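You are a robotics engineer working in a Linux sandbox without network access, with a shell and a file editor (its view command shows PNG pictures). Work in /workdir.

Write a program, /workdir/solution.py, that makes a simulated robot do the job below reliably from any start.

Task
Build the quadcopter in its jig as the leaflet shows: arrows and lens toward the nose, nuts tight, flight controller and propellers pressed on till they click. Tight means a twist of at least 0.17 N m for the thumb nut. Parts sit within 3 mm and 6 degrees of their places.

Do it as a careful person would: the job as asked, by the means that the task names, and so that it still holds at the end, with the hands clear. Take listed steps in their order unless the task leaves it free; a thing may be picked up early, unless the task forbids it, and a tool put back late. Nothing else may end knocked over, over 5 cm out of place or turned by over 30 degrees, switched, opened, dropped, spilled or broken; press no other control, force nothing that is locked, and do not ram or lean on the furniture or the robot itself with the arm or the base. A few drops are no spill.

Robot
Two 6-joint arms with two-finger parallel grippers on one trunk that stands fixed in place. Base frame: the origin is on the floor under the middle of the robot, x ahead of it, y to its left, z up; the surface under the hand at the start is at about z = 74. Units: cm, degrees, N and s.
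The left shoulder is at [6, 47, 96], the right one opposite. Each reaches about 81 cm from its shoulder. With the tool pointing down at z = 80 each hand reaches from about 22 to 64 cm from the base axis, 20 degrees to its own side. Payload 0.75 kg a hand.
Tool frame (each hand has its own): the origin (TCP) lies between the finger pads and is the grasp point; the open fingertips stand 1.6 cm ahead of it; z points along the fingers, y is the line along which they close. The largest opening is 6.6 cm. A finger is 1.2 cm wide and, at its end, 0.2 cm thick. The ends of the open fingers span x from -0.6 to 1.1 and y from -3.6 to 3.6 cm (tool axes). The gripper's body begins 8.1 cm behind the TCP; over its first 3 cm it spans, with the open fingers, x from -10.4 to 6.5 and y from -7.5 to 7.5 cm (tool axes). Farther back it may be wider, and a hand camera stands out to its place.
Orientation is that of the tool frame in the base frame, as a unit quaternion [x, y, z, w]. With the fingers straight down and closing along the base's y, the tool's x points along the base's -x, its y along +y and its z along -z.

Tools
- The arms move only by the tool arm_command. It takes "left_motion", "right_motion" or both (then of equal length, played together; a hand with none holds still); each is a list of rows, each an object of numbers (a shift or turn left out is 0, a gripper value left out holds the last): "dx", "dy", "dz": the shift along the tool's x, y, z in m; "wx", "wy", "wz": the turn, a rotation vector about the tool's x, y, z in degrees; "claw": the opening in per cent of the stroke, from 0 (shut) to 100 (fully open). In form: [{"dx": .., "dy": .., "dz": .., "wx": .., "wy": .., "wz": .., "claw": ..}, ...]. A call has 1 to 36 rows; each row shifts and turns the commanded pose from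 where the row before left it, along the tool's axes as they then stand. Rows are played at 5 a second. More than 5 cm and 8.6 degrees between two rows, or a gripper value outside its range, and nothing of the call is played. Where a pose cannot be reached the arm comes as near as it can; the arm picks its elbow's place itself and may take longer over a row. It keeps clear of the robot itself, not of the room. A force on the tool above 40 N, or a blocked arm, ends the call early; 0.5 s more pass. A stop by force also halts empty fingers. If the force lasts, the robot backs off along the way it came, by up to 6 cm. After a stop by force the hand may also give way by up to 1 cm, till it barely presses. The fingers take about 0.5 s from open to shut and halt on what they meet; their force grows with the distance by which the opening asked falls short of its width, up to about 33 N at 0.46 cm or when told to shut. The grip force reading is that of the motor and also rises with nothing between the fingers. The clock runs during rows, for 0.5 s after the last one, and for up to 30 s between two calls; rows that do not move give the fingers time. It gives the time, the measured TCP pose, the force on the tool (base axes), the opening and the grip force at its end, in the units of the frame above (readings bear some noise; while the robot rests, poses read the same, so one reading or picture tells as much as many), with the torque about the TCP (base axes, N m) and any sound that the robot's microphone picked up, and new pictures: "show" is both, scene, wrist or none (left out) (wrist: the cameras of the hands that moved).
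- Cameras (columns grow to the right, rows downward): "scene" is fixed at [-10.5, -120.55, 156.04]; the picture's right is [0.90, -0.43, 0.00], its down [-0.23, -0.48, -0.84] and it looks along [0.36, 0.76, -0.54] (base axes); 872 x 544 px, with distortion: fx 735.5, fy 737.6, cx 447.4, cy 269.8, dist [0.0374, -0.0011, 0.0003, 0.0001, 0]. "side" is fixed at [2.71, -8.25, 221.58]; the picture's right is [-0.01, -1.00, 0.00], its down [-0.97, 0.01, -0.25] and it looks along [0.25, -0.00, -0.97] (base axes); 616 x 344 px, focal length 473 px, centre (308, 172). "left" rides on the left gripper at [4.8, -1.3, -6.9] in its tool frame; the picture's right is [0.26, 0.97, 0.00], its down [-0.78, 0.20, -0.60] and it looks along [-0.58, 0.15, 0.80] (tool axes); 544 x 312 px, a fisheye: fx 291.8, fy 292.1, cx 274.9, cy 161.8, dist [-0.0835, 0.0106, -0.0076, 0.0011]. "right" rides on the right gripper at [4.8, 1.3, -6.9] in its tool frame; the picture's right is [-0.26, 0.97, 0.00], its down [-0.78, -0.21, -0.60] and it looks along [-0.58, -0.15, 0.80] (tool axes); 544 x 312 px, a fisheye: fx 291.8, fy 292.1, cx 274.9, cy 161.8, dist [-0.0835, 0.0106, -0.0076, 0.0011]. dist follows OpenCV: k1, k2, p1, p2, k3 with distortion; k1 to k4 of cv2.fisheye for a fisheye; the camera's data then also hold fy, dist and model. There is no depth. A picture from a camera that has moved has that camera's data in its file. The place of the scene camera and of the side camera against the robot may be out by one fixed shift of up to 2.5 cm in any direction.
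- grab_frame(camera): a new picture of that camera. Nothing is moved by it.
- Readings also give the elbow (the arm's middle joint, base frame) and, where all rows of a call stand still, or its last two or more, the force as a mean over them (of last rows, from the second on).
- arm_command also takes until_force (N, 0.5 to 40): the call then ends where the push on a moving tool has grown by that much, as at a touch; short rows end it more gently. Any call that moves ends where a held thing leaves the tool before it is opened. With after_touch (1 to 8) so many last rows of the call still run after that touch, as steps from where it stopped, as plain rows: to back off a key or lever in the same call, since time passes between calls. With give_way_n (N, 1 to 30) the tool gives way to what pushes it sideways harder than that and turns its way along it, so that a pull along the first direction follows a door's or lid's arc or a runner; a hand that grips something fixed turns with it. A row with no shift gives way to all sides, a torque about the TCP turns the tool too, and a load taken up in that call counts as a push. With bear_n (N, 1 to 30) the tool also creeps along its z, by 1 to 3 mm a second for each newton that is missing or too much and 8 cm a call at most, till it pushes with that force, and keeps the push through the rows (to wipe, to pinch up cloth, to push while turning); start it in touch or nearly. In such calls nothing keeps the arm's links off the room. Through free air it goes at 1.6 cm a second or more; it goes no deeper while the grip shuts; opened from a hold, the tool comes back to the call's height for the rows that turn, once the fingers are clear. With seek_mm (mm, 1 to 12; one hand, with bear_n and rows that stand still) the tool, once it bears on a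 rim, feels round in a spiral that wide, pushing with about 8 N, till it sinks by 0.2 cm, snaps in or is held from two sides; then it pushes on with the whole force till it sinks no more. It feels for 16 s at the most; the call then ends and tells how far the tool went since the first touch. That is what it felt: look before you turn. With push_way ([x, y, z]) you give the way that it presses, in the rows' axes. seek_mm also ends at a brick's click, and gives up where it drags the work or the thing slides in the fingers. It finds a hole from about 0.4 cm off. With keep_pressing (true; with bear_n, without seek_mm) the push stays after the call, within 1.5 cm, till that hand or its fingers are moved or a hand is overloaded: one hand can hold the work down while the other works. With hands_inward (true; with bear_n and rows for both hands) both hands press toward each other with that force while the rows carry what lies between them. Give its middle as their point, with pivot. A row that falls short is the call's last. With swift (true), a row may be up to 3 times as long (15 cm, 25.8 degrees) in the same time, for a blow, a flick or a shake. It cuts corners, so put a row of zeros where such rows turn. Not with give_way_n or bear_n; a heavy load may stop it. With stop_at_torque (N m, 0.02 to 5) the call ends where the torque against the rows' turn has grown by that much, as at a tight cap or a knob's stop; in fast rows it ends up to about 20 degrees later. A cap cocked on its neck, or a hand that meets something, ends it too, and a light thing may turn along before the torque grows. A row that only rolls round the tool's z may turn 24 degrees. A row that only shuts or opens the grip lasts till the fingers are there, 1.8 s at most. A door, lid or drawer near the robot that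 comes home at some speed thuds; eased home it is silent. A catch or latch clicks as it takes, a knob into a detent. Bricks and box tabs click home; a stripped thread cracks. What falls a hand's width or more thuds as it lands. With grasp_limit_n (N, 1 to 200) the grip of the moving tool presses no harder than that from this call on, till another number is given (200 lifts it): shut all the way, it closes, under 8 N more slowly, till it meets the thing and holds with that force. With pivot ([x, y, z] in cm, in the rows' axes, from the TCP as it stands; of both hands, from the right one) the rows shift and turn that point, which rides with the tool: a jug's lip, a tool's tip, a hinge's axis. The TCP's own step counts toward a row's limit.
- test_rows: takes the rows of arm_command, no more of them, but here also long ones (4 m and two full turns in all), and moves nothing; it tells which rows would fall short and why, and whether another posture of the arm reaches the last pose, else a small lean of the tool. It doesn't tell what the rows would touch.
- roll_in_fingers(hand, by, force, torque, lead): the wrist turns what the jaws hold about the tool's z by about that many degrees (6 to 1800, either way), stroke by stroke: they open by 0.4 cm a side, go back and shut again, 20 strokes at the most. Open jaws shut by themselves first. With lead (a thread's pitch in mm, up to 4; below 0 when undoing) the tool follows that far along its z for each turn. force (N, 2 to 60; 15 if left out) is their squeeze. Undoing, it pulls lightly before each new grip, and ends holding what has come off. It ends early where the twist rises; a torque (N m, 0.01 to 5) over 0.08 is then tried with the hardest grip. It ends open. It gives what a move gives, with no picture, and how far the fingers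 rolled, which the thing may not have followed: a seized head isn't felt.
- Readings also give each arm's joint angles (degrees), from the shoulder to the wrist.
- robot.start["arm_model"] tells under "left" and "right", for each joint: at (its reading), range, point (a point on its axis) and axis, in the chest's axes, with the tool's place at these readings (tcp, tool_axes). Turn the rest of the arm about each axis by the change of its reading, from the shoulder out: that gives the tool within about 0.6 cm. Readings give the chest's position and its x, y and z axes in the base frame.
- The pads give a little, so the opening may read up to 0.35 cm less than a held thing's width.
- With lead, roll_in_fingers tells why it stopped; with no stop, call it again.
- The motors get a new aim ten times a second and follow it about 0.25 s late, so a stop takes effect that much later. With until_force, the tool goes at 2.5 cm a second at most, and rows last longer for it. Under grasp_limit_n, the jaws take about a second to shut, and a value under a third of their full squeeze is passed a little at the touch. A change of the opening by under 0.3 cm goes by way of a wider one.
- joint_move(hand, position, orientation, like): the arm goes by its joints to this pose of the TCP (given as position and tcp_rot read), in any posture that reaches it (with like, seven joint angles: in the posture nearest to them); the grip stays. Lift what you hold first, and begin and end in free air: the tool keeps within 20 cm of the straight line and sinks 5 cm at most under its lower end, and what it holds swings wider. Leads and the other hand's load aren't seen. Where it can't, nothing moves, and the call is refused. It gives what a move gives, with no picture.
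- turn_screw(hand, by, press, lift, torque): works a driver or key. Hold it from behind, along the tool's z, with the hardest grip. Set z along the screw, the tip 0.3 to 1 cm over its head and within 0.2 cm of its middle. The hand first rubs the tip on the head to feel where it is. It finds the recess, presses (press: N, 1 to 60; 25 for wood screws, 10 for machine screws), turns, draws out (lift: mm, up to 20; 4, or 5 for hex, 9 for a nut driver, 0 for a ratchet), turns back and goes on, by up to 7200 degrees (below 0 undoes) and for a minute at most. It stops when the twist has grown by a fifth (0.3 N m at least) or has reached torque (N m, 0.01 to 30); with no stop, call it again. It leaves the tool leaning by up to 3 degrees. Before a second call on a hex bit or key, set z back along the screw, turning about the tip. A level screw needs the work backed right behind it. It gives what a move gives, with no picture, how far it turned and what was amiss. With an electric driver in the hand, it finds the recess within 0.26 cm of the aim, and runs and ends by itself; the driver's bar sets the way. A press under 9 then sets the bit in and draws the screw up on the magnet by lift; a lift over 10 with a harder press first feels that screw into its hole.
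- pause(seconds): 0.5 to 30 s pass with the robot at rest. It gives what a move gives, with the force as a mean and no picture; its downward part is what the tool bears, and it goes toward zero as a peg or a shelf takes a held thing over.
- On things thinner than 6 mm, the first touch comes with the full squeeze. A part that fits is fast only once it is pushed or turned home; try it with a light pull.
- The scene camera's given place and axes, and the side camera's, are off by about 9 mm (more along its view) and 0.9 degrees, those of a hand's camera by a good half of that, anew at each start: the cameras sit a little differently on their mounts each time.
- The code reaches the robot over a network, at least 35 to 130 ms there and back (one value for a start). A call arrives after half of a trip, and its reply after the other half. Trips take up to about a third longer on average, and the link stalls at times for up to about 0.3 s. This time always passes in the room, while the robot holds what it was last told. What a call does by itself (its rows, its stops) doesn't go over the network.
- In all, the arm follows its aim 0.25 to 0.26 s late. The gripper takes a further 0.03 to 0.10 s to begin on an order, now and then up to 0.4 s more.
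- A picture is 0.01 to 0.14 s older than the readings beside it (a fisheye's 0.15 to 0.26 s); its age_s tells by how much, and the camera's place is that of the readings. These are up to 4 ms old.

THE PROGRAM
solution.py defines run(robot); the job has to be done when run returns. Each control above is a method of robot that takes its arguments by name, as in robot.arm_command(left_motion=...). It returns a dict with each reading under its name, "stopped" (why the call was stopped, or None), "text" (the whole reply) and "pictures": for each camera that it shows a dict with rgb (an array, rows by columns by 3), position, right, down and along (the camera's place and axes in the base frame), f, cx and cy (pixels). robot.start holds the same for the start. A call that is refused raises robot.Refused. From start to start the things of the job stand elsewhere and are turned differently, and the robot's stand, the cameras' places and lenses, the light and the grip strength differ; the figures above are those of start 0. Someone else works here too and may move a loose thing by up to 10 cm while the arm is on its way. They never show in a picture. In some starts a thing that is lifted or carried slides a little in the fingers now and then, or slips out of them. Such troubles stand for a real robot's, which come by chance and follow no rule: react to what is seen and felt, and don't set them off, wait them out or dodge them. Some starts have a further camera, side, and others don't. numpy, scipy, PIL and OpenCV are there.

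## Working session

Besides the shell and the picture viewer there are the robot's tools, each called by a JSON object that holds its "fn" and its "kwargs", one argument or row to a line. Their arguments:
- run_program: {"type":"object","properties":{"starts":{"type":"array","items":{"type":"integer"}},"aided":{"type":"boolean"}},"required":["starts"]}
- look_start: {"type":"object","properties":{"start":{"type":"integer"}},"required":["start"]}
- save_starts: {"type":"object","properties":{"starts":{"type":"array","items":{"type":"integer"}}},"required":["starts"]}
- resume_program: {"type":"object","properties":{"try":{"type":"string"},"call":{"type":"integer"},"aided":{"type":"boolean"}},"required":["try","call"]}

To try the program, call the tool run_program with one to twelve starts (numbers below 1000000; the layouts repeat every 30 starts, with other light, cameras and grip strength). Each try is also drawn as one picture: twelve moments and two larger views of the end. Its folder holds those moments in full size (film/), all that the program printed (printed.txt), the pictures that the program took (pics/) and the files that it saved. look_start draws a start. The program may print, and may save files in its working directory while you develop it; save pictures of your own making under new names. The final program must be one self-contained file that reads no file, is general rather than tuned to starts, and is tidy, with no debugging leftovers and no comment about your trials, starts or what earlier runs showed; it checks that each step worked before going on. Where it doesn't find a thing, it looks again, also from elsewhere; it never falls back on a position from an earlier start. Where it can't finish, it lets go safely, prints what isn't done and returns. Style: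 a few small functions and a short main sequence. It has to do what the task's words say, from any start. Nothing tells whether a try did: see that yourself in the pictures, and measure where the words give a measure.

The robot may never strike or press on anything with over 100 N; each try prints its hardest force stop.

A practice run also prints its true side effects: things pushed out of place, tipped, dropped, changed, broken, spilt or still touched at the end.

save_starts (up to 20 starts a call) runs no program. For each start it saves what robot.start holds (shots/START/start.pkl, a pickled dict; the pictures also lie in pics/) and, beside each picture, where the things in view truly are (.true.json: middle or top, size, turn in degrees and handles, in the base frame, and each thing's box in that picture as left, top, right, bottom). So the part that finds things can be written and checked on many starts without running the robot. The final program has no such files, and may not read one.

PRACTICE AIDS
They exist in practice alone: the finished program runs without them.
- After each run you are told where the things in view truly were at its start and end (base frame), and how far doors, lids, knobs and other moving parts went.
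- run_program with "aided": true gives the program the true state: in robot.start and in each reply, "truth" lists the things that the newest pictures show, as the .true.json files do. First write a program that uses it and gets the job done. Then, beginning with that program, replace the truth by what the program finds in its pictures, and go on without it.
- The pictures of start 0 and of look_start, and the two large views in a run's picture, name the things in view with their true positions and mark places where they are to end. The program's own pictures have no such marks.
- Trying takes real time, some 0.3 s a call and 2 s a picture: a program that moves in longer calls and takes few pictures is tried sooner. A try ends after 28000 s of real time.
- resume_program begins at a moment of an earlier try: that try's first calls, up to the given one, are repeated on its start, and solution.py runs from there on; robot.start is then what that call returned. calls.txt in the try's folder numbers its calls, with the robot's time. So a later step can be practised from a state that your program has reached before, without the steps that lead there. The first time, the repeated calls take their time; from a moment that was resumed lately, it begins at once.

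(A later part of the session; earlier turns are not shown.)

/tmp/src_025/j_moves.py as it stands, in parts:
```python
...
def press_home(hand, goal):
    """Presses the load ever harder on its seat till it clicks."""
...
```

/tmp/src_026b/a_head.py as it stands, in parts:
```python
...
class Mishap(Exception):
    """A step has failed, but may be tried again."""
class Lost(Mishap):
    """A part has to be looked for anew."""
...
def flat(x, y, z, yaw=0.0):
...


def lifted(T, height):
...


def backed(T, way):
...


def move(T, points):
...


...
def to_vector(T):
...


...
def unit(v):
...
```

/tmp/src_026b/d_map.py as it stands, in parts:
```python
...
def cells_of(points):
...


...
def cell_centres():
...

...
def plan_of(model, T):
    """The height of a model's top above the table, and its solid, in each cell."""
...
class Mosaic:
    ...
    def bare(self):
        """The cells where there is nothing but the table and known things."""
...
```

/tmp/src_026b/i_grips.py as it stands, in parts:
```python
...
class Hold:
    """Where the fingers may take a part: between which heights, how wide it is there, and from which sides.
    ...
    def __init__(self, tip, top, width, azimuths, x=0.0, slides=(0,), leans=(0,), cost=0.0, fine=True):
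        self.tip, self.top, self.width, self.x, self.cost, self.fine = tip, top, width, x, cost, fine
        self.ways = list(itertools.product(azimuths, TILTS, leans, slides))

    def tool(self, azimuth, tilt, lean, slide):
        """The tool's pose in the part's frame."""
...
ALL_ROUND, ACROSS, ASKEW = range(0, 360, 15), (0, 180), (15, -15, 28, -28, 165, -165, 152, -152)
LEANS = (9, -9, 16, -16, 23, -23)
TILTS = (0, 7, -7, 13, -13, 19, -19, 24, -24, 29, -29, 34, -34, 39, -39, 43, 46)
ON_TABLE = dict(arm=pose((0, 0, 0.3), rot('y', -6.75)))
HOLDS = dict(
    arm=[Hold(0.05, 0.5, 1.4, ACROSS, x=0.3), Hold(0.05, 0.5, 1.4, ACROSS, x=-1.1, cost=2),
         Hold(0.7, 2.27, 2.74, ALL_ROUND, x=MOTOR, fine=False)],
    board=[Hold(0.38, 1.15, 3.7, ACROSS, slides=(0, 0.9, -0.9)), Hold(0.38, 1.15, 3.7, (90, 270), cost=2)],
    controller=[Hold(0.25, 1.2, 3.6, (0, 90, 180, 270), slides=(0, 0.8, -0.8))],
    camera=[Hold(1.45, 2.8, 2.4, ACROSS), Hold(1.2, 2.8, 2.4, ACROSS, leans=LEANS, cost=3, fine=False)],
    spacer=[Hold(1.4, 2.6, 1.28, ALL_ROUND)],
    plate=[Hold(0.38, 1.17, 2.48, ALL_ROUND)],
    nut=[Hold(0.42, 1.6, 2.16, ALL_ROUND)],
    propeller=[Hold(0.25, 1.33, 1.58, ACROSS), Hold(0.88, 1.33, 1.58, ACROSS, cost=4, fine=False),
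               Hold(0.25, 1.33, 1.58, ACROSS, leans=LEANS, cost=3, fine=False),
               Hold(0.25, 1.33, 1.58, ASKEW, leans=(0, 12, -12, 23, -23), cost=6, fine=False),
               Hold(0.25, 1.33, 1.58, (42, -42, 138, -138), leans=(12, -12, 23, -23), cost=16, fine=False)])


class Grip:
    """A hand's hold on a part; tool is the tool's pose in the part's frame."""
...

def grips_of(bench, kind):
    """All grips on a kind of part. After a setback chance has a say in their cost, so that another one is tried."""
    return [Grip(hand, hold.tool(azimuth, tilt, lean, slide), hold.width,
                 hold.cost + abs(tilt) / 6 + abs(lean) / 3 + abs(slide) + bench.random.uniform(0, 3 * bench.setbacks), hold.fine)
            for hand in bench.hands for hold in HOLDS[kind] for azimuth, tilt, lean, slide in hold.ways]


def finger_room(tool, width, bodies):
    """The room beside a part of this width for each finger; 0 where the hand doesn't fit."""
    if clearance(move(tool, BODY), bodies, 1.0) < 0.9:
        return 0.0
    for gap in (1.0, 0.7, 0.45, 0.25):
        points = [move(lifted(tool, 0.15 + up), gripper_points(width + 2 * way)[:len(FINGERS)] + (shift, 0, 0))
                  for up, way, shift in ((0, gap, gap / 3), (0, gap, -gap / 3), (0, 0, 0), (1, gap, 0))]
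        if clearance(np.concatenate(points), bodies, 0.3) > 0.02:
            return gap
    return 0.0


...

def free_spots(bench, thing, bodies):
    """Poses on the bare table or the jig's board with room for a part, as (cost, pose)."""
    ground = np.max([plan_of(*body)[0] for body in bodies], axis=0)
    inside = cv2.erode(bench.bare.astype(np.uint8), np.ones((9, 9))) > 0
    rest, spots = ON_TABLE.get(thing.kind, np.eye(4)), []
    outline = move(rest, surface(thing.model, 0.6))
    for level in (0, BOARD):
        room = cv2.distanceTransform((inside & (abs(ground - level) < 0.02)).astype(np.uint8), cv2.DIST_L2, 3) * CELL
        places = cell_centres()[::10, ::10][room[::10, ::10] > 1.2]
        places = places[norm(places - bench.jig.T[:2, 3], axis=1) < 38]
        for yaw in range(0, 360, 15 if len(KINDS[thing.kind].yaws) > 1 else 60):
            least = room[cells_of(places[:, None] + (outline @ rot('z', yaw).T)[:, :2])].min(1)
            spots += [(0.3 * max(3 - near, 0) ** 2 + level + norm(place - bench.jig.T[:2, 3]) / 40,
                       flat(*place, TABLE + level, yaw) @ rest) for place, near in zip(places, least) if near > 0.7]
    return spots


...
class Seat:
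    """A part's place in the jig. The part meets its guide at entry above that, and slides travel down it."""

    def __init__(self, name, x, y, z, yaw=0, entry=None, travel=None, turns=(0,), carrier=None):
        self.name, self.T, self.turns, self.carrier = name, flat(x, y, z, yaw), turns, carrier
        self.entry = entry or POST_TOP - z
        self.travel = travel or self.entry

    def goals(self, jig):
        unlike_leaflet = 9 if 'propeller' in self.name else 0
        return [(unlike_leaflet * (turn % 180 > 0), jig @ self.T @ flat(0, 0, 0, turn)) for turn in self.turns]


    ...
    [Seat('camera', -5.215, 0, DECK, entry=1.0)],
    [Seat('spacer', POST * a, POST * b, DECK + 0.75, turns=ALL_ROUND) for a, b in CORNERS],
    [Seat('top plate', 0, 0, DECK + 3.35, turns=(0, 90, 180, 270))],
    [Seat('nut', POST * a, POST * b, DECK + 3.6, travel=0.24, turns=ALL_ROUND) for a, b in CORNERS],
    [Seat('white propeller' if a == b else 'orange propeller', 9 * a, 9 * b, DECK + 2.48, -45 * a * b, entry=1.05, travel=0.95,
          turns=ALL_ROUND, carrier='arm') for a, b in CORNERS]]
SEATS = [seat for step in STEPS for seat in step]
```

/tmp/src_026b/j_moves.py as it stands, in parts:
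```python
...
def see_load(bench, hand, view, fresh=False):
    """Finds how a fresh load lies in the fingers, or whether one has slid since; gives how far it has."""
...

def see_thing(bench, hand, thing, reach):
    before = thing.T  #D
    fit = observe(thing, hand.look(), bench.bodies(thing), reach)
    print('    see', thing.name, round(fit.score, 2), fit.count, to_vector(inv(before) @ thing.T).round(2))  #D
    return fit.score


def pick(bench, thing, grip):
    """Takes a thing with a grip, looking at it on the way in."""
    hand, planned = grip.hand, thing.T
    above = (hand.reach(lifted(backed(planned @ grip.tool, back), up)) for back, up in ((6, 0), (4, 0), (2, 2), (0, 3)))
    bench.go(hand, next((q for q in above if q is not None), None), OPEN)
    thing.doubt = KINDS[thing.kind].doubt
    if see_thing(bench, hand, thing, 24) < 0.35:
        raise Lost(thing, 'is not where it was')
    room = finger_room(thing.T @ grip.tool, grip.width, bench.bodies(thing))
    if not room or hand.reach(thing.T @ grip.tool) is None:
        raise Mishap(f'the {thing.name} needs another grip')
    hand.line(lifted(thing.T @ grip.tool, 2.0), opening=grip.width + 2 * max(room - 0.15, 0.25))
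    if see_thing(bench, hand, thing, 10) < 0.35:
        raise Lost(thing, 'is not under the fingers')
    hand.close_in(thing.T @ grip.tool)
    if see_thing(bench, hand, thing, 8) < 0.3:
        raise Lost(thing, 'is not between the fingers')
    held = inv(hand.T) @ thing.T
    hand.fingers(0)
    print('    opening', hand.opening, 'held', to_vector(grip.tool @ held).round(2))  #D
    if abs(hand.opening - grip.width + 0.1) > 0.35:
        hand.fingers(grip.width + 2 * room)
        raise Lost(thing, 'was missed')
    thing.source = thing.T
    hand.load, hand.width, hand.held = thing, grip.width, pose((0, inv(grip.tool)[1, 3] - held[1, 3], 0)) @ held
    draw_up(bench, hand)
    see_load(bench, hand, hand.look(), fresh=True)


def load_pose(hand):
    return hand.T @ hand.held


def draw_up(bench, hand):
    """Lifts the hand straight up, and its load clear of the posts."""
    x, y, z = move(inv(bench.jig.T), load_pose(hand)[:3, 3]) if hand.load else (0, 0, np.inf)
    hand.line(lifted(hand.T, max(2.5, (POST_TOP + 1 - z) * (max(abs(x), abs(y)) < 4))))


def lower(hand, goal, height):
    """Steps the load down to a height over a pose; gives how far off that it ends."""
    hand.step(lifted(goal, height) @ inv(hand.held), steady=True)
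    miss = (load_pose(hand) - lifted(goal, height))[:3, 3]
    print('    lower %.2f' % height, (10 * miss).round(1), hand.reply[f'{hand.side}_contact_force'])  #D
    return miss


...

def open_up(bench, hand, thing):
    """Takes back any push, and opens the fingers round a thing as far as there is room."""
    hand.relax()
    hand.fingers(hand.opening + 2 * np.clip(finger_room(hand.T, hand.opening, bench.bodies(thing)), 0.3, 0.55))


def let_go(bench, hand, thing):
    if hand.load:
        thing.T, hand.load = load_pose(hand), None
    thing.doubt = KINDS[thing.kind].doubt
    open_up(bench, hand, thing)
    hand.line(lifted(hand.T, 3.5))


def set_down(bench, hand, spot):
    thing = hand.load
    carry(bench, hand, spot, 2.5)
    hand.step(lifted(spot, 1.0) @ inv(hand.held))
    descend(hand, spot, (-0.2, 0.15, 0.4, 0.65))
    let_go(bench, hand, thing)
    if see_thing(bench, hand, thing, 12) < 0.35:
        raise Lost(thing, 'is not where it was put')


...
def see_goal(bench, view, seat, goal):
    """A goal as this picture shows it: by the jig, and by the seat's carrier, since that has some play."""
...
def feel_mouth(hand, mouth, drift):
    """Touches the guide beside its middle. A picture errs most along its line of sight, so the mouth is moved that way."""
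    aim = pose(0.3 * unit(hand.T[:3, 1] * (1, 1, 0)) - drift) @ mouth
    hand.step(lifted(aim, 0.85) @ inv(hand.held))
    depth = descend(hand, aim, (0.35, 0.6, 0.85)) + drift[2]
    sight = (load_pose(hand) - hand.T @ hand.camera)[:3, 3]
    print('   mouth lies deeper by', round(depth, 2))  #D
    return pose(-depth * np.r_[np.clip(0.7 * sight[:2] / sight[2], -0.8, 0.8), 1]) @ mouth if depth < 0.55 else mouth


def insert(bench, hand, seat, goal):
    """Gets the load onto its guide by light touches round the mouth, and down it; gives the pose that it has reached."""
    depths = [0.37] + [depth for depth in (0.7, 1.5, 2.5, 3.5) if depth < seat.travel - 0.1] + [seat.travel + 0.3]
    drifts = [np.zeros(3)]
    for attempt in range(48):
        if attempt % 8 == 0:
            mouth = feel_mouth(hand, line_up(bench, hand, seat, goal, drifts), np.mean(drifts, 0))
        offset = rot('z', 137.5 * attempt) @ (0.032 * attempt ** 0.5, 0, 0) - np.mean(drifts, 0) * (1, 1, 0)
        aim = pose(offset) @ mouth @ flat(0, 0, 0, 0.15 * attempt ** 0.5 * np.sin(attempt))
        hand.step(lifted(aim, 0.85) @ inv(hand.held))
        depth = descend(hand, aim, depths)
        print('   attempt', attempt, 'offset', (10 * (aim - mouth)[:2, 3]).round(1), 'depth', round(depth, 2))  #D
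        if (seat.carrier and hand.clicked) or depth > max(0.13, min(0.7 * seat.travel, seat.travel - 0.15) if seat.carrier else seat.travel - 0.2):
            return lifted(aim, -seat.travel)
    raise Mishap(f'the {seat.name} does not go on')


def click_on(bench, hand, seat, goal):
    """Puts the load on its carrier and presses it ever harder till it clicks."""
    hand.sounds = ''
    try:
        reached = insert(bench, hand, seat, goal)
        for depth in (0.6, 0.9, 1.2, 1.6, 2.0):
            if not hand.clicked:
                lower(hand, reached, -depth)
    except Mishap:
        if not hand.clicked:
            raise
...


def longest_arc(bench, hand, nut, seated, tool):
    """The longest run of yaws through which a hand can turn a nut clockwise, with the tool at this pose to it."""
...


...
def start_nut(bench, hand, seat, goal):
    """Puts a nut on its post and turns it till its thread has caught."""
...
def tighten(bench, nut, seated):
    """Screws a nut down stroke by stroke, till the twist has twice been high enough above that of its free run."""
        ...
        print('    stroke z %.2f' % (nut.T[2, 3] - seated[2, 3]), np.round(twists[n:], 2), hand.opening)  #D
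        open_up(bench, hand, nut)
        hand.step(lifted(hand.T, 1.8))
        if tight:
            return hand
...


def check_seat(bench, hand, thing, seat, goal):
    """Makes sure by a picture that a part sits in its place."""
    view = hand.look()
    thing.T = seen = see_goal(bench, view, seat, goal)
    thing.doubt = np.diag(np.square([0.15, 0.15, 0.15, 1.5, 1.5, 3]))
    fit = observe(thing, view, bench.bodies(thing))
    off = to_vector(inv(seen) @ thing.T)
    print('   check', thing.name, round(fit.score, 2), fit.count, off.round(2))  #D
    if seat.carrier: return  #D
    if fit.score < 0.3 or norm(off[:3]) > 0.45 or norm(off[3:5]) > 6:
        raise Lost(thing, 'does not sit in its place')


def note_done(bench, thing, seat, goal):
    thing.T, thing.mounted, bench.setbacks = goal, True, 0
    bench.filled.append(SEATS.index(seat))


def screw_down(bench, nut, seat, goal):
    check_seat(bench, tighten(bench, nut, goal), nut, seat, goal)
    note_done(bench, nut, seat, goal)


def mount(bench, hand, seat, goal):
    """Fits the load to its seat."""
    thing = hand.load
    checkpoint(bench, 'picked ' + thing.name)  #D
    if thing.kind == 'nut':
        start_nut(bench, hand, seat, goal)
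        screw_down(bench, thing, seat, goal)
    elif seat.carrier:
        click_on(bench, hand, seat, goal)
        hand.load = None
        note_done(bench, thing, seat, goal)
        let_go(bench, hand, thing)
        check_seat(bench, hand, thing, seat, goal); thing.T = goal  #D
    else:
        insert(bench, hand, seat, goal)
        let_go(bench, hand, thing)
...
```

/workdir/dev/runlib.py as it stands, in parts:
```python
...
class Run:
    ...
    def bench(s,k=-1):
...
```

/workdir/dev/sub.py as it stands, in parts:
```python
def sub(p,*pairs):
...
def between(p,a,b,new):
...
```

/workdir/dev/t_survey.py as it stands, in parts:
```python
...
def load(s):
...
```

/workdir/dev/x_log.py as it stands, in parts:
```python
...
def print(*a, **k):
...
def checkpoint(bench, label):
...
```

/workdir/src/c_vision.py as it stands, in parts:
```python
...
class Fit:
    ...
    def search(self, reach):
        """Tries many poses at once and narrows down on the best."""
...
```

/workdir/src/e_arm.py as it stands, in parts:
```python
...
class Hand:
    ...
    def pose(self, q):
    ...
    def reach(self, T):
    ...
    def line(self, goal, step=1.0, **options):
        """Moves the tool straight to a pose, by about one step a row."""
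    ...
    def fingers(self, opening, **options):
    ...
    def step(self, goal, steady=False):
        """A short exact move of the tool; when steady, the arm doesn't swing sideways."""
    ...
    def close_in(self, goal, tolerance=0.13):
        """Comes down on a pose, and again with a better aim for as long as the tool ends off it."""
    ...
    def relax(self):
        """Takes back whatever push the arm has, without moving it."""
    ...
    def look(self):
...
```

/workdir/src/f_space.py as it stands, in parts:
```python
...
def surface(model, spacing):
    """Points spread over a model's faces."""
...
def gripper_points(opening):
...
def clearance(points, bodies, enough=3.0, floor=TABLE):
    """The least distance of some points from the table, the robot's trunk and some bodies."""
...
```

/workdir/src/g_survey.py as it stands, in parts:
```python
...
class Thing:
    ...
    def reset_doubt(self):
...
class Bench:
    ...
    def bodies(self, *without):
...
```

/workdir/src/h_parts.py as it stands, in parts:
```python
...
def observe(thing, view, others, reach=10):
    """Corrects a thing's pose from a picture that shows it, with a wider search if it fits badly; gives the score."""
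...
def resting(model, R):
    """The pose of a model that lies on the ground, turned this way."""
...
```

```bash
cd /workdir; grep -v "lower\|miss \|attempt" runs/026_start35/trace.txt | sed -n '3,60p' | cut -c1-170; echo; cat runs/026_start*/trace.txt | grep "^    load" | python3 -c "
import sys,re,numpy as np
a=np.array([max(eval(re.search(r'\[.*?\]',l).group(0))) for l in sys.stdin]); print(len(a), np.histogram(a,np.arange(0,1.01,.1))[0])"
```

```text
[144] t=232 ready 0
  mount silver arm [40.5 49.9] 0.0 left 0 [ 2.6  2.6  2.1  0.   0.  45. ]
    see silver arm 0.89 274 [ 0.09 -0.02  0.22 -2.18  0.47  0.35]
    see silver arm 0.74 383 [-0.06 -0.01 -0.17 -2.    0.71 -0.29]
    see silver arm 0.64 457 [-0.08 -0.04 -0.14 -1.29  0.75 -0.15]
    opening 1.34 held [-0.07 -0.08 -0.11 -1.5   0.93 -0.1 ]
    load [0.47, 0.86] 323 [ 0.01  0.03 -0.01 -0.76 -0.72  0.21]
[155] t=274 picked silver arm
    load [0.63, 0.68] 258 [-0. -0. -0.  0. -0. -0.]
    jig 0.8 699 [ 0.02 -0.01 -0.01 -0.11 -0.13 -0.01]
    load [0.64, 0.69] 252 [-0. -0. -0.  0. -0. -0.]
    jig 0.8 658 [ 0.01 -0.01  0.01 -0.1  -0.06  0.07]
    load [0.6, 0.66] 260 [-0. -0. -0.  0. -0. -0.]
    jig 0.81 614 [ 0.03 -0.02 -0.   -0.11 -0.09  0.02]
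   mouth lies deeper by 0.19
    jig 0.81 655 [ 0.03 -0.05  0.02 -0.16 -0.1   0.06]
   check silver arm 0.83 209 [ 0.01  0.02  0.1  -0.08 -0.31  0.51]
[178] t=298 ready 1
  mount orange arm [28.1 24.6] 1.4 left 0 [ -2.6   2.6   2.1   0.    0.  135. ]
    see orange arm 0.45 277 [-0.11 -0.81 -0.4  -4.49  0.37 -1.36]
    see orange arm 0.47 373 [-0.24 -0.01 -0.77 -2.24 -5.73 -0.39]
    see orange arm 0.44 476 [-0.19 -0.03 -0.23 -2.99 -2.7   0.06]
    opening 1.31 held [-0.22 -0.1  -0.22 -3.12 -2.56 -0.03]
    load [0.23, 0.43, 0.4] 367 [ 0.    0.03  0.03 -0.23 -0.    0.05]
[189] t=313 picked orange arm
    load [0.26, 0.25, 0.25] 273 [-0. -0.  0.  0. -0. -0.]
    jig 0.8 795 [ 0.05  0.01  0.03  0.08  0.11 -0.04]
    load [0.25, 0.26, 0.3] 271 [-0. -0.  0.  0. -0. -0.]
    jig 0.79 803 [ 0.03  0.   -0.    0.05  0.16  0.03]
    load [0.24, 0.25, 0.28] 269 [-0. -0.  0.  0. -0. -0.]
    jig 0.76 809 [ 0.04 -0.01  0.02  0.07  0.12 -0.06]
   mouth lies deeper by 0.1
    load [0.12, 0.27, 0.25] 273 [ 0.02 -0.03  0.05  0.14 -0.84 -0.3 ]
    jig 0.77 786 [ 0.07  0.    0.03  0.14  0.14 -0.01]
    load [0.11, 0.28, 0.35] 267 [ 0.01 -0.03  0.05  0.13 -0.61 -0.32]
    jig 0.75 802 [ 0.05 -0.01  0.    0.14  0.14  0.01]
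    load [0.12, 0.29, 0.19] 263 [ 0.01 -0.03  0.06  0.1  -0.52 -0.34]
    jig 0.73 808 [ 0.05 -0.02  0.02  0.13  0.14 -0.04]
   mouth lies deeper by 0.26
    load [0.06, 0.25, 0.24] 274 [-0.01 -0.04  0.04  0.04 -1.55 -0.77]
    jig 0.73 783 [ 0.05 -0.02  0.03  0.18  0.14 -0.02]
    load [0.11, 0.29, 0.26] 268 [-0.01 -0.03  0.06 -0.05 -2.71 -0.46]
    jig 0.71 805 [ 0.05 -0.02  0.05  0.17  0.16  0.04]
    load [0.1, 0.29, 0.35] 258 [ 0.1  -0.03  0.14 -0.03  0.03 -0.52]
    jig 0.72 796 [ 0.07 -0.02  0.04  0.17  0.13 -0.  ]
   mouth lies deeper by 0.44
    load [0.1, 0.29, 0.36] 275 [-0.01 -0.03  0.06 -0.1  -2.41 -0.62]
    jig 0.7 786 [ 0.05 -0.    0.02  0.21  0.15 -0.06]
    load [0.06, 0.31, 0.32] 263 [ 0.1  -0.03  0.13 -0.03 -0.52 -0.41]
    jig 0.7 807 [ 0.06 -0.02  0.04  0.2   0.16  0.02]
    load [0.31, 0.34, 0.31] 259 [ 0. -0.  0. -0.  0. -0.]
    jig 0.73 810 [ 0.05 -0.01  0.03  0.2   0.19  0.04]
   mouth lies deeper by 0.55
    load [0.24, 0.27, 0.32] 269 [ 0.  0.  0. -0.  0.  0.]
    jig 0.71 776 [ 0.07 -0.03  0.05  0.19  0.14  0.04]
    load [0.25, 0.3, 0.32] 260 [-0.  0.  0. -0.  0.  0.]
    jig 0.72 812 [ 0.05 -0.02  0.03  0.2   0.16  0.07]
    load [0.23, 0.28, 0.28] 256 [ 0.  0.  0. -0.  0.  0.]

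1108 [  4   7  27  87 105 157 295 228 146  52]
```

```bash
cd /workdir; cat /tmp/pops.py; python3 /tmp/pops.py 2>&1 | cut -c1-900 | head -50
```

```text
import sys; sys.path.insert(0,'/workdir/dev')
from runlib import *
for d in sorted(glob.glob('/workdir/runs/026_*')):
    r=Run(d)
    print(r.start, [(c[1],c[4]['heard']) for c in r.calls() if c[4].get('heard')])
31 []
32 [(506, 'snap'), (625, 'pop'), (1883, 'snap'), (1915, 'snap'), (2029, 'snap'), (2030, 'pop'), (2166, 'snap')]
33 [(432, 'snap'), (1086, 'thud')]
34 [(584, 'snap'), (725, 'pop'), (791, 'snap')]
35 []
39 [(715, 'snap')]
43 [(461, 'snap'), (1679, 'snap'), (1713, 'snap'), (1962, 'snap'), (1964, 'pop'), (2016, 'snap')]
50 [(689, 'snap'), (1923, 'snap'), (1953, 'snap'), (2005, 'snap'), (2035, 'snap')]
52 [(659, 'snap'), (2134, 'snap'), (2150, 'pop'), (2357, 'snap'), (2410, 'snap'), (2491, 'snap')]
55 [(479, 'snap'), (1704, 'snap'), (1705, 'pop'), (1738, 'snap'), (1768, 'snap'), (1828, 'snap')]
57 [(594, 'snap'), (743, 'pop'), (2059, 'snap'), (2061, 'pop'), (2091, 'snap'), (2132, 'snap'), (2150, 'pop'), (2220, 'snap'), (2222, 'pop')]
59 [(633, 'snap'), (1797, 'snap'), (1829, 'snap'), (1919, 'snap'), (2003, 'snap')]
```

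```bash
cd /workdir; cat dev/calls.py; python3 dev/calls.py 026_start52 2132 2152 | cut -c1-170; python3 dev/calls.py 026_start57 2130 2152 | cut -c1-170; grep -n "mount\|^\[" runs/026_start52/trace.txt | tail -16 | cut -c1-130;  grep -n "mount\|^\[" runs/026_start57/trace.txt | tail -13 | cut -c1-130
```

```text
import sys; sys.path.insert(0,'/workdir/dev')
from runlib import *
r=Run(sys.argv[1]); lo,hi=int(sys.argv[2]),int(sys.argv[3]); plays={e[1]:e for e in r.log if e[0]=='play'}
for c in r.calls():
    if lo<=c[1]<=hi:
        s=c[3].get('hand') or ('left' if 'left_motion' in c[3] else 'right'); o=c[4]
        if c[2]=='joint_move': aim=np.array(c[3]['position'])
        elif c[1] in plays: aim=forward(s,plays[c[1]][3]['aim'])[:3,3]
        else: aim=np.full(3,np.nan)
        print(c[1],c[2][:5],s[0],len(c[3].get(s+'_motion',[])),'%.1f'%o['t'],o[s+'_position'],'aim-pos',(aim-o[s+'_position']).round(2),'q6',o[s+'_joint angles'][-1],'F',o[s+'_contact_force'],'M',o[s+'_wrist_torque'],'w',o[s+'_width'],o.get('heard') or '',o['stopped'] or '')
2132 joint l 0 2589.4 [41.31, 9.99, 81.51] aim-pos [ 0.24 -0.08  0.34] q6 104.1 F [-0.6, -0.4, 1.9] M [0.05, -0.05, 0.01] w 1.51  
2133 joint l 0 2590.2 [41.33, 9.98, 81.08] aim-pos [ 0.22 -0.07  0.44] q6 104.1 F [0.3, -1.0, 2.5] M [0.08, 0.04, 0.01] w 1.51  
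2134 joint l 0 2591.0 [41.33, 9.99, 80.77] aim-pos [ 0.22 -0.09  0.2 ] q6 104.1 F [-0.6, 0.6, 6.4] M [0.03, 0.11, 0.01] w 1.51 snap 
2135 joint l 0 2591.7 [41.33, 10.0, 80.78] aim-pos [ 0.39 -0.48  1.35] q6 104.1 F [-1.0, 1.4, 0.4] M [-0.15, -0.06, -0.06] w 1.51  
2136 arm_c l 2 2592.9 [41.33, 10.0, 80.79] aim-pos [ 0.39 -0.48  1.34] q6 104.1 F [-1.2, 2.1, -0.1] M [-0.1, -0.02, -0.02] w 2.61  
2137 arm_c l 4 2594.3 [41.29, 10.0, 84.19] aim-pos [ 0.54 -0.63  2.37] q6 103.1 F [-0.3, -0.5, -4.1] M [-0.05, -0.08, 0.06] w 2.61  
2138 arm_c l 1 2595.1 [41.29, 9.99, 84.22] aim-pos [ 0.54 -0.62  2.34] q6 103.1 F [0.1, -0.4, -3.7] M [-0.02, -0.09, 0.07] w 2.61  
2139 arm_c l 9 2598.3 [36.11, 13.43, 81.8] aim-pos [ 0.51 -0.2   1.38] q6 -40.8 F [4.8, -4.8, -2.9] M [0.04, 0.0, -0.01] w 6.61  
2140 joint l 0 2599.1 [36.09, 13.45, 81.81] aim-pos [ 0.53 -0.22  1.37] q6 -41.1 F [5.2, -4.4, -2.5] M [0.07, 0.05, -0.01] w 6.61  
2141 arm_c l 1 2599.9 [36.09, 13.46, 81.81] aim-pos [ 0.53 -0.23  1.37] q6 -41.1 F [5.2, -4.3, -2.7] M [0.06, 0.08, 0.02] w 6.61  
2142 arm_c l 5 2601.5 [35.69, 11.49, 78.29] aim-pos [ 0.4  -0.73  0.65] q6 -43.4 F [-3.5, 3.5, 2.3] M [0.09, 0.09, 0.01] w 3.31  
2143 arm_c l 1 2602.3 [35.7, 11.47, 78.29] aim-pos [ 0.39 -0.71  0.65] q6 -43.4 F [-2.6, 3.2, 2.4] M [0.06, 0.1, -0.01] w 3.31  
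2144 joint l 0 2603.5 [35.41, 11.22, 77.62] aim-pos [-0.04 -0.21  0.33] q6 -25.5 F [1.5, 0.6, 2.9] M [0.05, 0.07, -0.07] w 3.31  
2145 joint l 0 2604.3 [35.33, 11.31, 76.74] aim-pos [ 0.37 -0.04  0.31] q6 -27.0 F [0.3, -1.8, 3.1] M [0.1, 0.09, 0.01] w 3.31  
2146 arm_c l 1 2605.1 [35.3, 11.37, 76.61] aim-pos [ 0.4  -0.1   0.44] q6 -27.0 F [-0.4, -0.6, 3.3] M [0.08, 0.09, 0.04] w 3.31  
2147 arm_c l 2 2606.3 [35.42, 11.39, 76.61] aim-pos [ 0.28 -0.12  0.44] q6 -26.7 F [1.1, -1.8, 2.7] M [0.07, 0.09, -0.02] w 1.51  
2148 arm_c l 3 2607.5 [35.46, 11.48, 79.04] aim-pos [ 0.8  -0.72  1.86] q6 -24.6 F [0.1, -0.8, -4.5] M [-0.09, -0.05, -0.03] w 1.51  
2149 arm_c l 1 2608.2 [35.48, 11.48, 79.06] aim-pos [ 0.78 -0.72  1.84] q6 -24.6 F [0.6, -0.6, -4.1] M [-0.08, -0.05, -0.03] w 1.51  
2150 arm_c l 15 2612.6 [59.7, 10.84, 83.25] aim-pos [ 0.37 -0.71  1.48] q6 -13.6 F [-10.3, 7.4, -0.6] M [0.03, 0.09, -0.01] w 1.51 pop 
2151 joint l 0 2613.4 [59.77, 10.73, 83.33] aim-pos [ 0.3 -0.6  1.4] q6 -13.7 F [-10.9, 6.5, 0.9] M [0.02, -0.05, 0.03] w 1.51  
2152 arm_c l 1 2614.1 [59.77, 10.72, 83.33] aim-pos [ 0.3  -0.59  1.4 ] q6 -13.7 F [-8.4, 5.5, 1.6] M [0.08, 0.02, 0.08] w 1.51  
2130 joint r 0 2667.9 [59.7, -12.0, 81.34] aim-pos [0.25 0.15 0.77] q6 -13.3 F [1.4, 0.9, 2.0] M [-0.06, 0.07, -0.02] w 1.51  
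2131 joint r 0 2668.7 [59.75, -11.97, 81.13] aim-pos [0.21 0.12 0.43] q6 -13.3 F [-0.4, 0.4, 5.5] M [-0.09, 0.13, -0.04] w 1.51  
2132 joint r 0 2669.5 [59.74, -11.98, 81.02] aim-pos [0.21 0.16 0.24] q6 -13.4 F [-2.8, -2.5, 10.3] M [-0.18, 0.22, -0.06] w 1.51 snap 
2133 joint r 0 2670.3 [59.73, -11.97, 81.05] aim-pos [0.58 0.34 2.05] q6 -13.4 F [6.3, 4.0, 0.1] M [-0.1, 0.04, 0.01] w 1.51  
2134 arm_c r 2 2671.6 [59.74, -11.97, 81.06] aim-pos [0.57 0.34 2.04] q6 -13.4 F [-2.2, -0.7, -0.9] M [0.04, 0.01, 0.0] w 2.59  
2135 arm_c r 4 2672.9 [59.63, -12.08, 84.55] aim-pos [0.81 0.53 3.39] q6 -13.2 F [-0.3, -0.6, -3.5] M [0.03, -0.05, 0.05] w 2.59  
2136 arm_c r 1 2673.8 [59.63, -12.07, 84.6] aim-pos [0.81 0.52 3.34] q6 -13.2 F [-0.7, 0.0, -4.0] M [0.04, -0.06, 0.02] w 2.59  
2137 arm_c r 18 2683.9 [33.85, -65.72, 104.93] aim-pos [-0.24 -0.2   0.71] q6 1.0 F [4.7, -2.9, 1.8] M [-0.04, -0.09, 0.05] w 2.59  
2138 joint r 0 2684.8 [33.69, -65.7, 104.84] aim-pos [-0.08 -0.22  0.8 ] q6 1.0 F [1.2, 0.1, -0.9] M [-0.06, -0.05, 0.05] w 2.59  
2139 arm_c l 17 2688.8 [49.55, 11.38, 82.01] aim-pos [0.76 0.01 0.97] q6 51.3 F [-9.5, 6.4, 0.8] M [0.08, -0.07, -0.1] w 6.59  
2140 joint l 0 2689.6 [49.75, 11.41, 81.99] aim-pos [ 0.56 -0.02  0.99] q6 51.5 F [-3.1, 2.0, 1.3] M [0.07, 0.04, -0.02] w 6.59  
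2141 arm_c l 1 2690.4 [49.8, 11.43, 82.0] aim-pos [ 0.51 -0.04  0.98] q6 51.5 F [0.0, -0.4, 0.8] M [0.08, 0.07, 0.05] w 6.59  
2142 arm_c l 4 2691.9 [49.89, 11.98, 77.9] aim-pos [ 0.43 -0.07  0.92] q6 51.8 F [-4.8, 2.6, 1.6] M [-0.08, -0.02, -0.08] w 3.31  
2143 arm_c l 1 2692.7 [49.88, 12.02, 77.79] aim-pos [ 0.44 -0.11  1.03] q6 51.8 F [-5.6, 4.2, 2.2] M [-0.09, -0.02, -0.08] w 3.31  
2144 joint l 0 2693.6 [49.79, 11.84, 77.13] aim-pos [ 0.68 -0.21  1.07] q6 51.6 F [-10.0, 7.2, 2.4] M [0.01, -0.07, 0.05] w 3.31  
2145 joint l 0 2694.4 [49.81, 11.84, 76.29] aim-pos [ 0.61 -0.42  1.  ] q6 51.7 F [-9.6, 7.1, 2.5] M [0.01, 0.09, -0.07] w 3.31  
2146 arm_c l 1 2695.1 [49.82, 11.83, 76.3] aim-pos [ 0.6  -0.41  0.99] q6 51.7 F [-7.5, 7.6, 2.3] M [0.02, 0.12, -0.04] w 3.31  
2147 arm_c l 2 2696.4 [50.01, 11.73, 76.29] aim-pos [ 0.41 -0.31  1.  ] q6 51.7 F [-0.5, 0.5, 0.3] M [0.03, 0.11, 0.0] w 1.51  
2148 arm_c l 3 2697.6 [50.06, 11.79, 78.66] aim-pos [ 0.79 -0.68  2.88] q6 51.8 F [0.5, -0.6, -3.9] M [-0.08, -0.02, -0.06] w 1.51  
2149 arm_c l 1 2698.4 [50.07, 11.78, 78.69] aim-pos [ 0.78 -0.67  2.85] q6 51.8 F [1.3, -0.7, -3.6] M [-0.13, -0.01, -0.06] w 1.51  
2150 arm_c l 17 2703.5 [33.98, -2.44, 78.12] aim-pos [ 0.15 -0.56  0.88] q6 149.8 F [-0.4, -0.9, 0.8] M [0.06, 0.02, -0.09] w 1.51 pop 
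2151 joint l 0 2704.3 [33.94, -2.45, 77.94] aim-pos [ 0.19 -0.55  1.06] q6 149.9 F [-6.7, 11.9, 2.1] M [-0.08, -0.09, -0.09] w 1.51  
2152 arm_c l 1 2705.1 [33.95, -2.46, 77.95] aim-pos [ 0.18 -0.54  1.05] q6 150.0 F [-6.2, 10.4, 1.3] M [-0.07, -0.11, -0.05] w 1.51  
1034:  mount orange propeller [67.1 37. ] 2.2 left 13 [-9.   9.   4.6  0.   0.  45. ]
1041:[2119] t=2576 picked orange propeller
1063:[2138] t=2595 ready 17
1064:  mount white propeller [35.3 11.6] 3.3 left 19 [  9.    9.    4.6   0.    0.  135. ]
1071:[2149] t=2608 picked white propeller
1250:[2313] t=2751 MISHAP the white propeller does not go on
1254:[2323] t=2781 ready 17
1255:  mount white propeller [34.9 12.2] 4.4 left 19 [  9.    9.    4.6   0.    0.  135. ]
1262:[2334] t=2794 picked white propeller
1292:[2361] t=2821 ready 18
1293:  mount orange propeller [ 62.3 -30.3] 4.6 right 24 [ 9.  -9.   4.6  0.   0.  45. ]
1303:[2380] t=2845 picked orange propeller
1340:[2414] t=2876 ready 19
1352:[2436] t=2914 ready 19
1353:  mount white propeller [34.   0.1] 0.0 right 0 [ -9.   -9.    4.6   0.    0.  -45. ]
1360:[2447] t=2925 picked white propeller
832:[2029] t=2548 ready 16
833:  mount white propeller [ 44.5 -49.3] 0.0 right 0 [ -9.   -9.    4.6   0.    0.  -45. ]
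842:[2044] t=2565 picked white propeller
865:[2063] t=2588 ready 17
866:  mount orange propeller [60.6 26.3] 0.2 left 0 [-9.   9.   4.6  0.   0.  45. ]
873:[2076] t=2606 picked orange propeller
895:[2095] t=2628 ready 18
896:  mount orange propeller [ 56.8 -37.2] 3.2 right 19 [   9.    -9.     4.6   -0.    -0.  -135. ]
903:[2108] t=2647 picked orange propeller
934:[2136] t=2674 ready 19
948:[2162] t=2717 ready 19
949:  mount white propeller [34.2 -4.3] 4.9 left 29 [  9.    9.    4.6   0.    0.  135. ]
956:[2173] t=2732 picked white propeller
```

```bash
cd /workdir; cp -r src /tmp/src_mid; cat > /tmp/e1.py <<'EOF'
import sys; sys.path.insert(0,'/workdir/dev')
from sub import *
# ---- grips
sub('src/i_grips.py',
'''        self.ways = list(itertools.product(azimuths, TILTS, leans, slides))
''','''        self.azimuths, self.leans, self.slides = azimuths, leans, slides
''',
'''ON_TABLE = dict(arm=pose((0, 0, 0.3), rot('y', -6.75)))
''','''STEEP_TILTS = tuple(way * tilt for way in (1, -1) for tilt in (46, 52, 58, 75, 90))
ON_TABLE = dict(arm=pose((0, 0, 0.3), rot('y', -6.75)))
''',
"Hold(1.45, 2.8, 2.4, ACROSS), Hold(1.2, 2.8, 2.4,", "Hold(1.45, 2.8, 2.36, ACROSS), Hold(1.2, 2.8, 2.36,",
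"spacer=[Hold(1.4, 2.6, 1.28, ALL_ROUND)]", "spacer=[Hold(1.55, 2.6, 1.28, ALL_ROUND)]",
'''    propeller=[Hold(0.25, 1.33, 1.58, ACROSS), Hold(0.88, 1.33, 1.58, ACROSS, cost=4, fine=False),
               Hold(0.25, 1.33, 1.58, ACROSS, leans=LEANS, cost=3, fine=False),
               Hold(0.25, 1.33, 1.58, ASKEW, leans=(0, 12, -12, 23, -23), cost=6, fine=False),
               Hold(0.25, 1.33, 1.58, (42, -42, 138, -138), leans=(12, -12, 23, -23), cost=16, fine=False)])
''','''    propeller=[Hold(0.45, 1.49, 1.6, ACROSS), Hold(1.0, 1.49, 1.6, ACROSS, cost=4, fine=False),
               Hold(0.35, 1.49, 1.6, ACROSS, leans=LEANS, cost=3, fine=False),
               Hold(0.35, 1.49, 1.6, ASKEW, leans=(0, 12, -12, 23, -23), cost=6, fine=False),
               Hold(0.35, 1.49, 1.6, (42, -42, 138, -138), leans=(12, -12, 23, -23), cost=16, fine=False)])
''',
"entry=1.05, travel=0.95,\n          turns", "entry=0.93,\n          turns",
"Seat('spacer', POST * a, POST * b, DECK + 0.75, turns=ALL_ROUND)", "Seat('spacer', POST * a, POST * b, DECK + 0.75, travel=2.6, turns=ALL_ROUND)",
'"""A part\'s place in the jig. The part meets its guide at entry above that, and slides travel down it."""',
'"""A part\'s place in the jig. The part meets its guide at entry above that, and is led travel down it."""',
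)
between('src/i_grips.py','def grips_of','def finger_room','''def grips_of(bench, kind, tilts=TILTS):
    """All grips on a kind of part. After a setback chance has a say in their cost, so that another one is tried."""
    return [Grip(hand, hold.tool(azimuth, tilt, lean, slide), hold.width,
                 hold.cost + abs(tilt) / 6 + abs(lean) / 3 + abs(slide) + bench.random.uniform(0, 3 * bench.setbacks), hold.fine)
            for hand in bench.hands for hold in HOLDS[kind]
            for azimuth, tilt, lean, slide in itertools.product(hold.azimuths, tilts, hold.leans, hold.slides)]


''')
between('src/i_grips.py','def free_spots','# -----','''def free_spots(bench, thing, bodies, as_it_lies=False):
    """Poses on the bare table or the jig's board with room for a part, as (cost, pose)."""
    ground = np.max([plan_of(*body)[0] for body in bodies], axis=0)
    inside = cv2.erode(bench.bare.astype(np.uint8), np.ones((9, 9))) > 0
    rest = resting(thing.model, thing.T[:3, :3]) if as_it_lies else ON_TABLE.get(thing.kind, np.eye(4))
    outline, spots = move(rest, surface(thing.model, 0.6)), []
    for level in (0, BOARD):
        room = cv2.distanceTransform((inside & (abs(ground - level) < 0.02)).astype(np.uint8), cv2.DIST_L2, 3) * CELL
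        places = cell_centres()[::10, ::10][room[::10, ::10] > 1.2]
        places = places[norm(places - bench.jig.T[:2, 3], axis=1) < 38]
        for yaw in range(0, 360, 15 if as_it_lies or len(KINDS[thing.kind].yaws) > 1 else 60):
            least = room[cells_of(places[:, None] + (outline @ rot('z', yaw).T)[:, :2])].min(1)
            spots += [(0.3 * max(3 - near, 0) ** 2 + level + norm(place - bench.jig.T[:2, 3]) / 40,
                       flat(*place, TABLE + level, yaw) @ rest) for place, near in zip(places, least) if near > 0.7]
    return spots


''')
# ---- moves
between('src/j_moves.py','def see_thing','def load_pose','''def see_thing(bench, hand, thing, reach):
    before = thing.T  #D
    score = observe(thing, hand.look(), bench.bodies(thing), reach)
    print('    see', thing.name, round(score, 2), to_vector(inv(before) @ thing.T).round(2))  #D
    return score


def grasp(bench, thing, grip):
    """Takes hold of a thing, looking at it on the way in."""
    hand, planned = grip.hand, thing.T
    above = (hand.reach(lifted(backed(planned @ grip.tool, back), up)) for back, up in ((6, 0), (4, 0), (2, 2), (0, 3)))
    bench.go(hand, next((q for q in above if q is not None), None), OPEN)
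    thing.reset_doubt()
    if see_thing(bench, hand, thing, 24) < 0.35:
        raise Lost(thing, 'is not where it was')
    room = finger_room(thing.T @ grip.tool, grip.width, bench.bodies(thing))
    if not room or hand.reach(thing.T @ grip.tool) is None:
        raise Mishap(f'the {thing.name} needs another grip')
    hand.line(lifted(thing.T @ grip.tool, 2.0), opening=grip.width + 2 * max(room - 0.15, 0.25))
    if see_thing(bench, hand, thing, 10) < 0.35:
        raise Lost(thing, 'is not under the fingers')
    hand.close_in(thing.T @ grip.tool)
    if see_thing(bench, hand, thing, 8) < 0.25:
        raise Lost(thing, 'is not between the fingers')
    held = inv(hand.T) @ thing.T
    hand.fingers(0)
    print('    opening', hand.opening, 'held', to_vector(grip.tool @ held).round(2))  #D
    if abs(hand.opening - grip.width + 0.1) > 0.35:
        hand.fingers(grip.width + 2 * room)
        raise Lost(thing, 'was missed')
    hand.width, hand.held = grip.width, pose((0, inv(grip.tool)[1, 3] - held[1, 3], 0)) @ held


def pick(bench, thing, grip):
    grasp(bench, thing, grip)
    grip.hand.load, thing.source = thing, thing.T
    draw_up(bench, grip.hand)
    see_load(bench, grip.hand, grip.hand.look(), fresh=True)


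''')
between('src/j_moves.py','def draw_up','def lower','''def covered(model, T, bodies):
    """Whether some bodies are in the way of a thing that is lifted from this pose."""
    points = move(T, surface(model, 0.7))
    return clearance(np.concatenate([points + (0, 0, up) for up in np.arange(0.7, 7, 0.3)]), bodies, 1, 0) < 0.3


def draw_up(bench, hand):
    """Lifts the load: clear of the posts, or first sideways out from under what has been built."""
    model, T, built = hand.load.model, load_pose(hand), [thing.body for thing in bench.filled.values()]
    x, y, z = move(inv(bench.jig.T), T[:3, 3])
    if z < DECK and covered(model, T, built):
        points = np.r_[move(T, surface(model, 0.7)), move(hand.T, gripper_points(hand.opening))] + (0, 0, 0.4)
        shifts = (rot('z', angle) @ (way, 0, 0) for way in (1.5, 3, 5, 8) for angle in range(0, 360, 20))
        for shift in (shift for shift in shifts if not covered(model, pose(shift) @ T, built)):
            if all(clearance(points + share * shift, bench.bodies(hand.load), 1) > 0.1 for share in (0.25, 0.5, 0.75, 1)):
                hand.step(lifted(hand.T, 0.4))
                hand.line(pose(shift) @ hand.T)
                break
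    hand.line(lifted(hand.T, max(2.5, (POST_TOP + 1 - z) * (max(abs(x), abs(y)) < 4))))


''')
between('src/j_moves.py','def open_up','def set_down','''def open_up(bench, hand, thing):
    """Opens the fingers round a thing as far as there is room. What has clicked is kept pressed, as a pull would undo it."""
    if thing.mounted:
        hand.step(lifted(hand.T, -0.35), steady=True)
    else:
        hand.relax()
    hand.fingers(hand.opening + 2 * np.clip(finger_room(hand.T, hand.opening, bench.bodies(thing)) - 0.25, 0.3, 0.75))
    hand.step(lifted(hand.T, 1.8), steady=True)


def let_go(bench, hand, thing):
    if hand.load:
        thing.T, hand.load = load_pose(hand), None
    thing.reset_doubt()
    open_up(bench, hand, thing)
    hand.line(lifted(hand.T, 1.7))


''')
sub('src/j_moves.py',"pose(0.3 * unit(hand.T[:3, 1] * (1, 1, 0)) - drift)","pose(0.5 * unit(hand.T[:3, 1] * (1, 1, 0)) - drift)",
"""        if (seat.carrier and hand.clicked) or depth > max(0.13, min(0.7 * seat.travel, seat.travel - 0.15) if seat.carrier else seat.travel - 0.2):
""","""        if hand.clicked or depth > enough:
""",
"""    drifts = [np.zeros(3)]
""","""    enough = max(0.12, min(0.7 * seat.travel, seat.travel - 0.15) if seat.carrier else seat.travel - 0.2)
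    drifts, hand.clicked = [np.zeros(3)], False
""",
"""        open_up(bench, hand, nut)
        hand.step(lifted(hand.T, 1.8))
""","""        open_up(bench, hand, nut)
""")
between('src/j_moves.py','def click_on','def longest_arc','''def press_home(hand, goal, depths):
    """Presses the load ever harder toward a pose till it clicks."""
    for depth in depths:
        if not hand.clicked:
            lower(hand, goal, -depth)


def click_on(bench, hand, seat, goal):
    hand.clicked = False
    try:
        press_home(hand, insert(bench, hand, seat, goal), (0.6, 0.9, 1.2, 1.6, 2.0))
    except Mishap:
        if not hand.clicked:
            raise
    if not hand.clicked:
        raise Mishap(f'the {seat.name} does not click')


''')
between('src/j_moves.py','def check_seat',None,'''def check_seat(bench, hand, thing, seat, goal):
    """Makes sure by a picture that a part sits in its place."""
    view = hand.look()
    thing.T = seen = see_goal(bench, view, seat, goal)
    thing.doubt = np.diag(np.square([0.15, 0.15, 0.15, 1.5, 1.5, 3]))
    score = observe(thing, view, bench.bodies(thing))
    off = to_vector(inv(seen) @ thing.T)
    print('   check', thing.name, round(score, 2), off.round(2))  #D
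    if score < 0.3 or norm(off[:3]) > 0.45 or norm(off[3:5]) > 6:
        raise Lost(thing, 'does not sit in its place')
    note_done(bench, thing, seat, goal)
    bench.setbacks = 0


def note_done(bench, thing, seat, goal):
    thing.T, thing.mounted, bench.filled[seat] = goal, True, thing


def screw_down(bench, nut, seat, goal):
    check_seat(bench, tighten(bench, nut, goal), nut, seat, goal)


def mount(bench, hand, seat, goal):
    """Fits the load to its seat."""
    thing = hand.load
    checkpoint(bench, 'picked ' + thing.name)  #D
    if thing.kind == 'nut':
        start_nut(bench, hand, seat, goal)
        return screw_down(bench, thing, seat, goal)
    if seat.carrier:
        click_on(bench, hand, seat, goal)
        hand.load = None
        note_done(bench, thing, seat, goal)
    else:
        insert(bench, hand, seat, goal)
    let_go(bench, hand, thing)
    check_seat(bench, hand, thing, seat, goal)
''')
EOF
python3 /tmp/e1.py; python3 dev/ins.py 026 nut 2>&1 | cut -c1-200 | head -50; cat dev/ins.py
```

```text
nut: 32t0:-.08/1>.23 32t29:-.07/1>.22 32t39:-.08/2>.24 32t0:-.03/1>.23 33t7:.00/1>.26 33t13:.16/3x48>-.04 33t0:-.65/4x48>.06 33t0:-.15/1x48>-.02 33t0:-.22/2x48>-.44 39t13:-.16/2x11>.17 39t24:-.03/1x4>
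import sys,glob,re,collections
out=collections.defaultdict(list)
for d in sorted(glob.glob('/workdir/runs/'+sys.argv[1]+'*')):
    name=None; last=''
    for l in open(d+'/trace.txt'):
        if l.startswith('  mount'): m=re.match(r'  mount (.*?) \[.*?\] \S+ (\S+) (\d+)',l); name=m.group(1).split()[-1]; cur=dict(s=d.split('start')[1],tilt=m.group(3),deep=[],n=0,depth=None,lat=[]); out[name].append(cur)
        if not name: continue
        if l.startswith('    lower'): last=[float(x) for x in re.search(r'\[(.*?)\]',l).group(1).split()]
        if 'deeper' in l: cur['deep'].append(float(l.split()[-1])); cur['lat'].append((last[0]**2+last[1]**2)**.5)
        if 'attempt' in l: cur['n']+=1; cur['depth']=float(l.split()[-1])
for k,v in out.items():
    if len(sys.argv)>2 and k not in sys.argv[2:]: continue
    print(k+':',' '.join(f"{c['s']}t{c['tilt']}:{c['deep'][0]:.2f}/{c['lat'][0]:.0f}"+(f"x{c['n']}" if c['n']>1 else '')+(f">{c['depth']:.2f}" if k in('nut','propeller','controller') and c['depth'] is not None else '') for c in v if c['deep']).replace('0.','.'))
```

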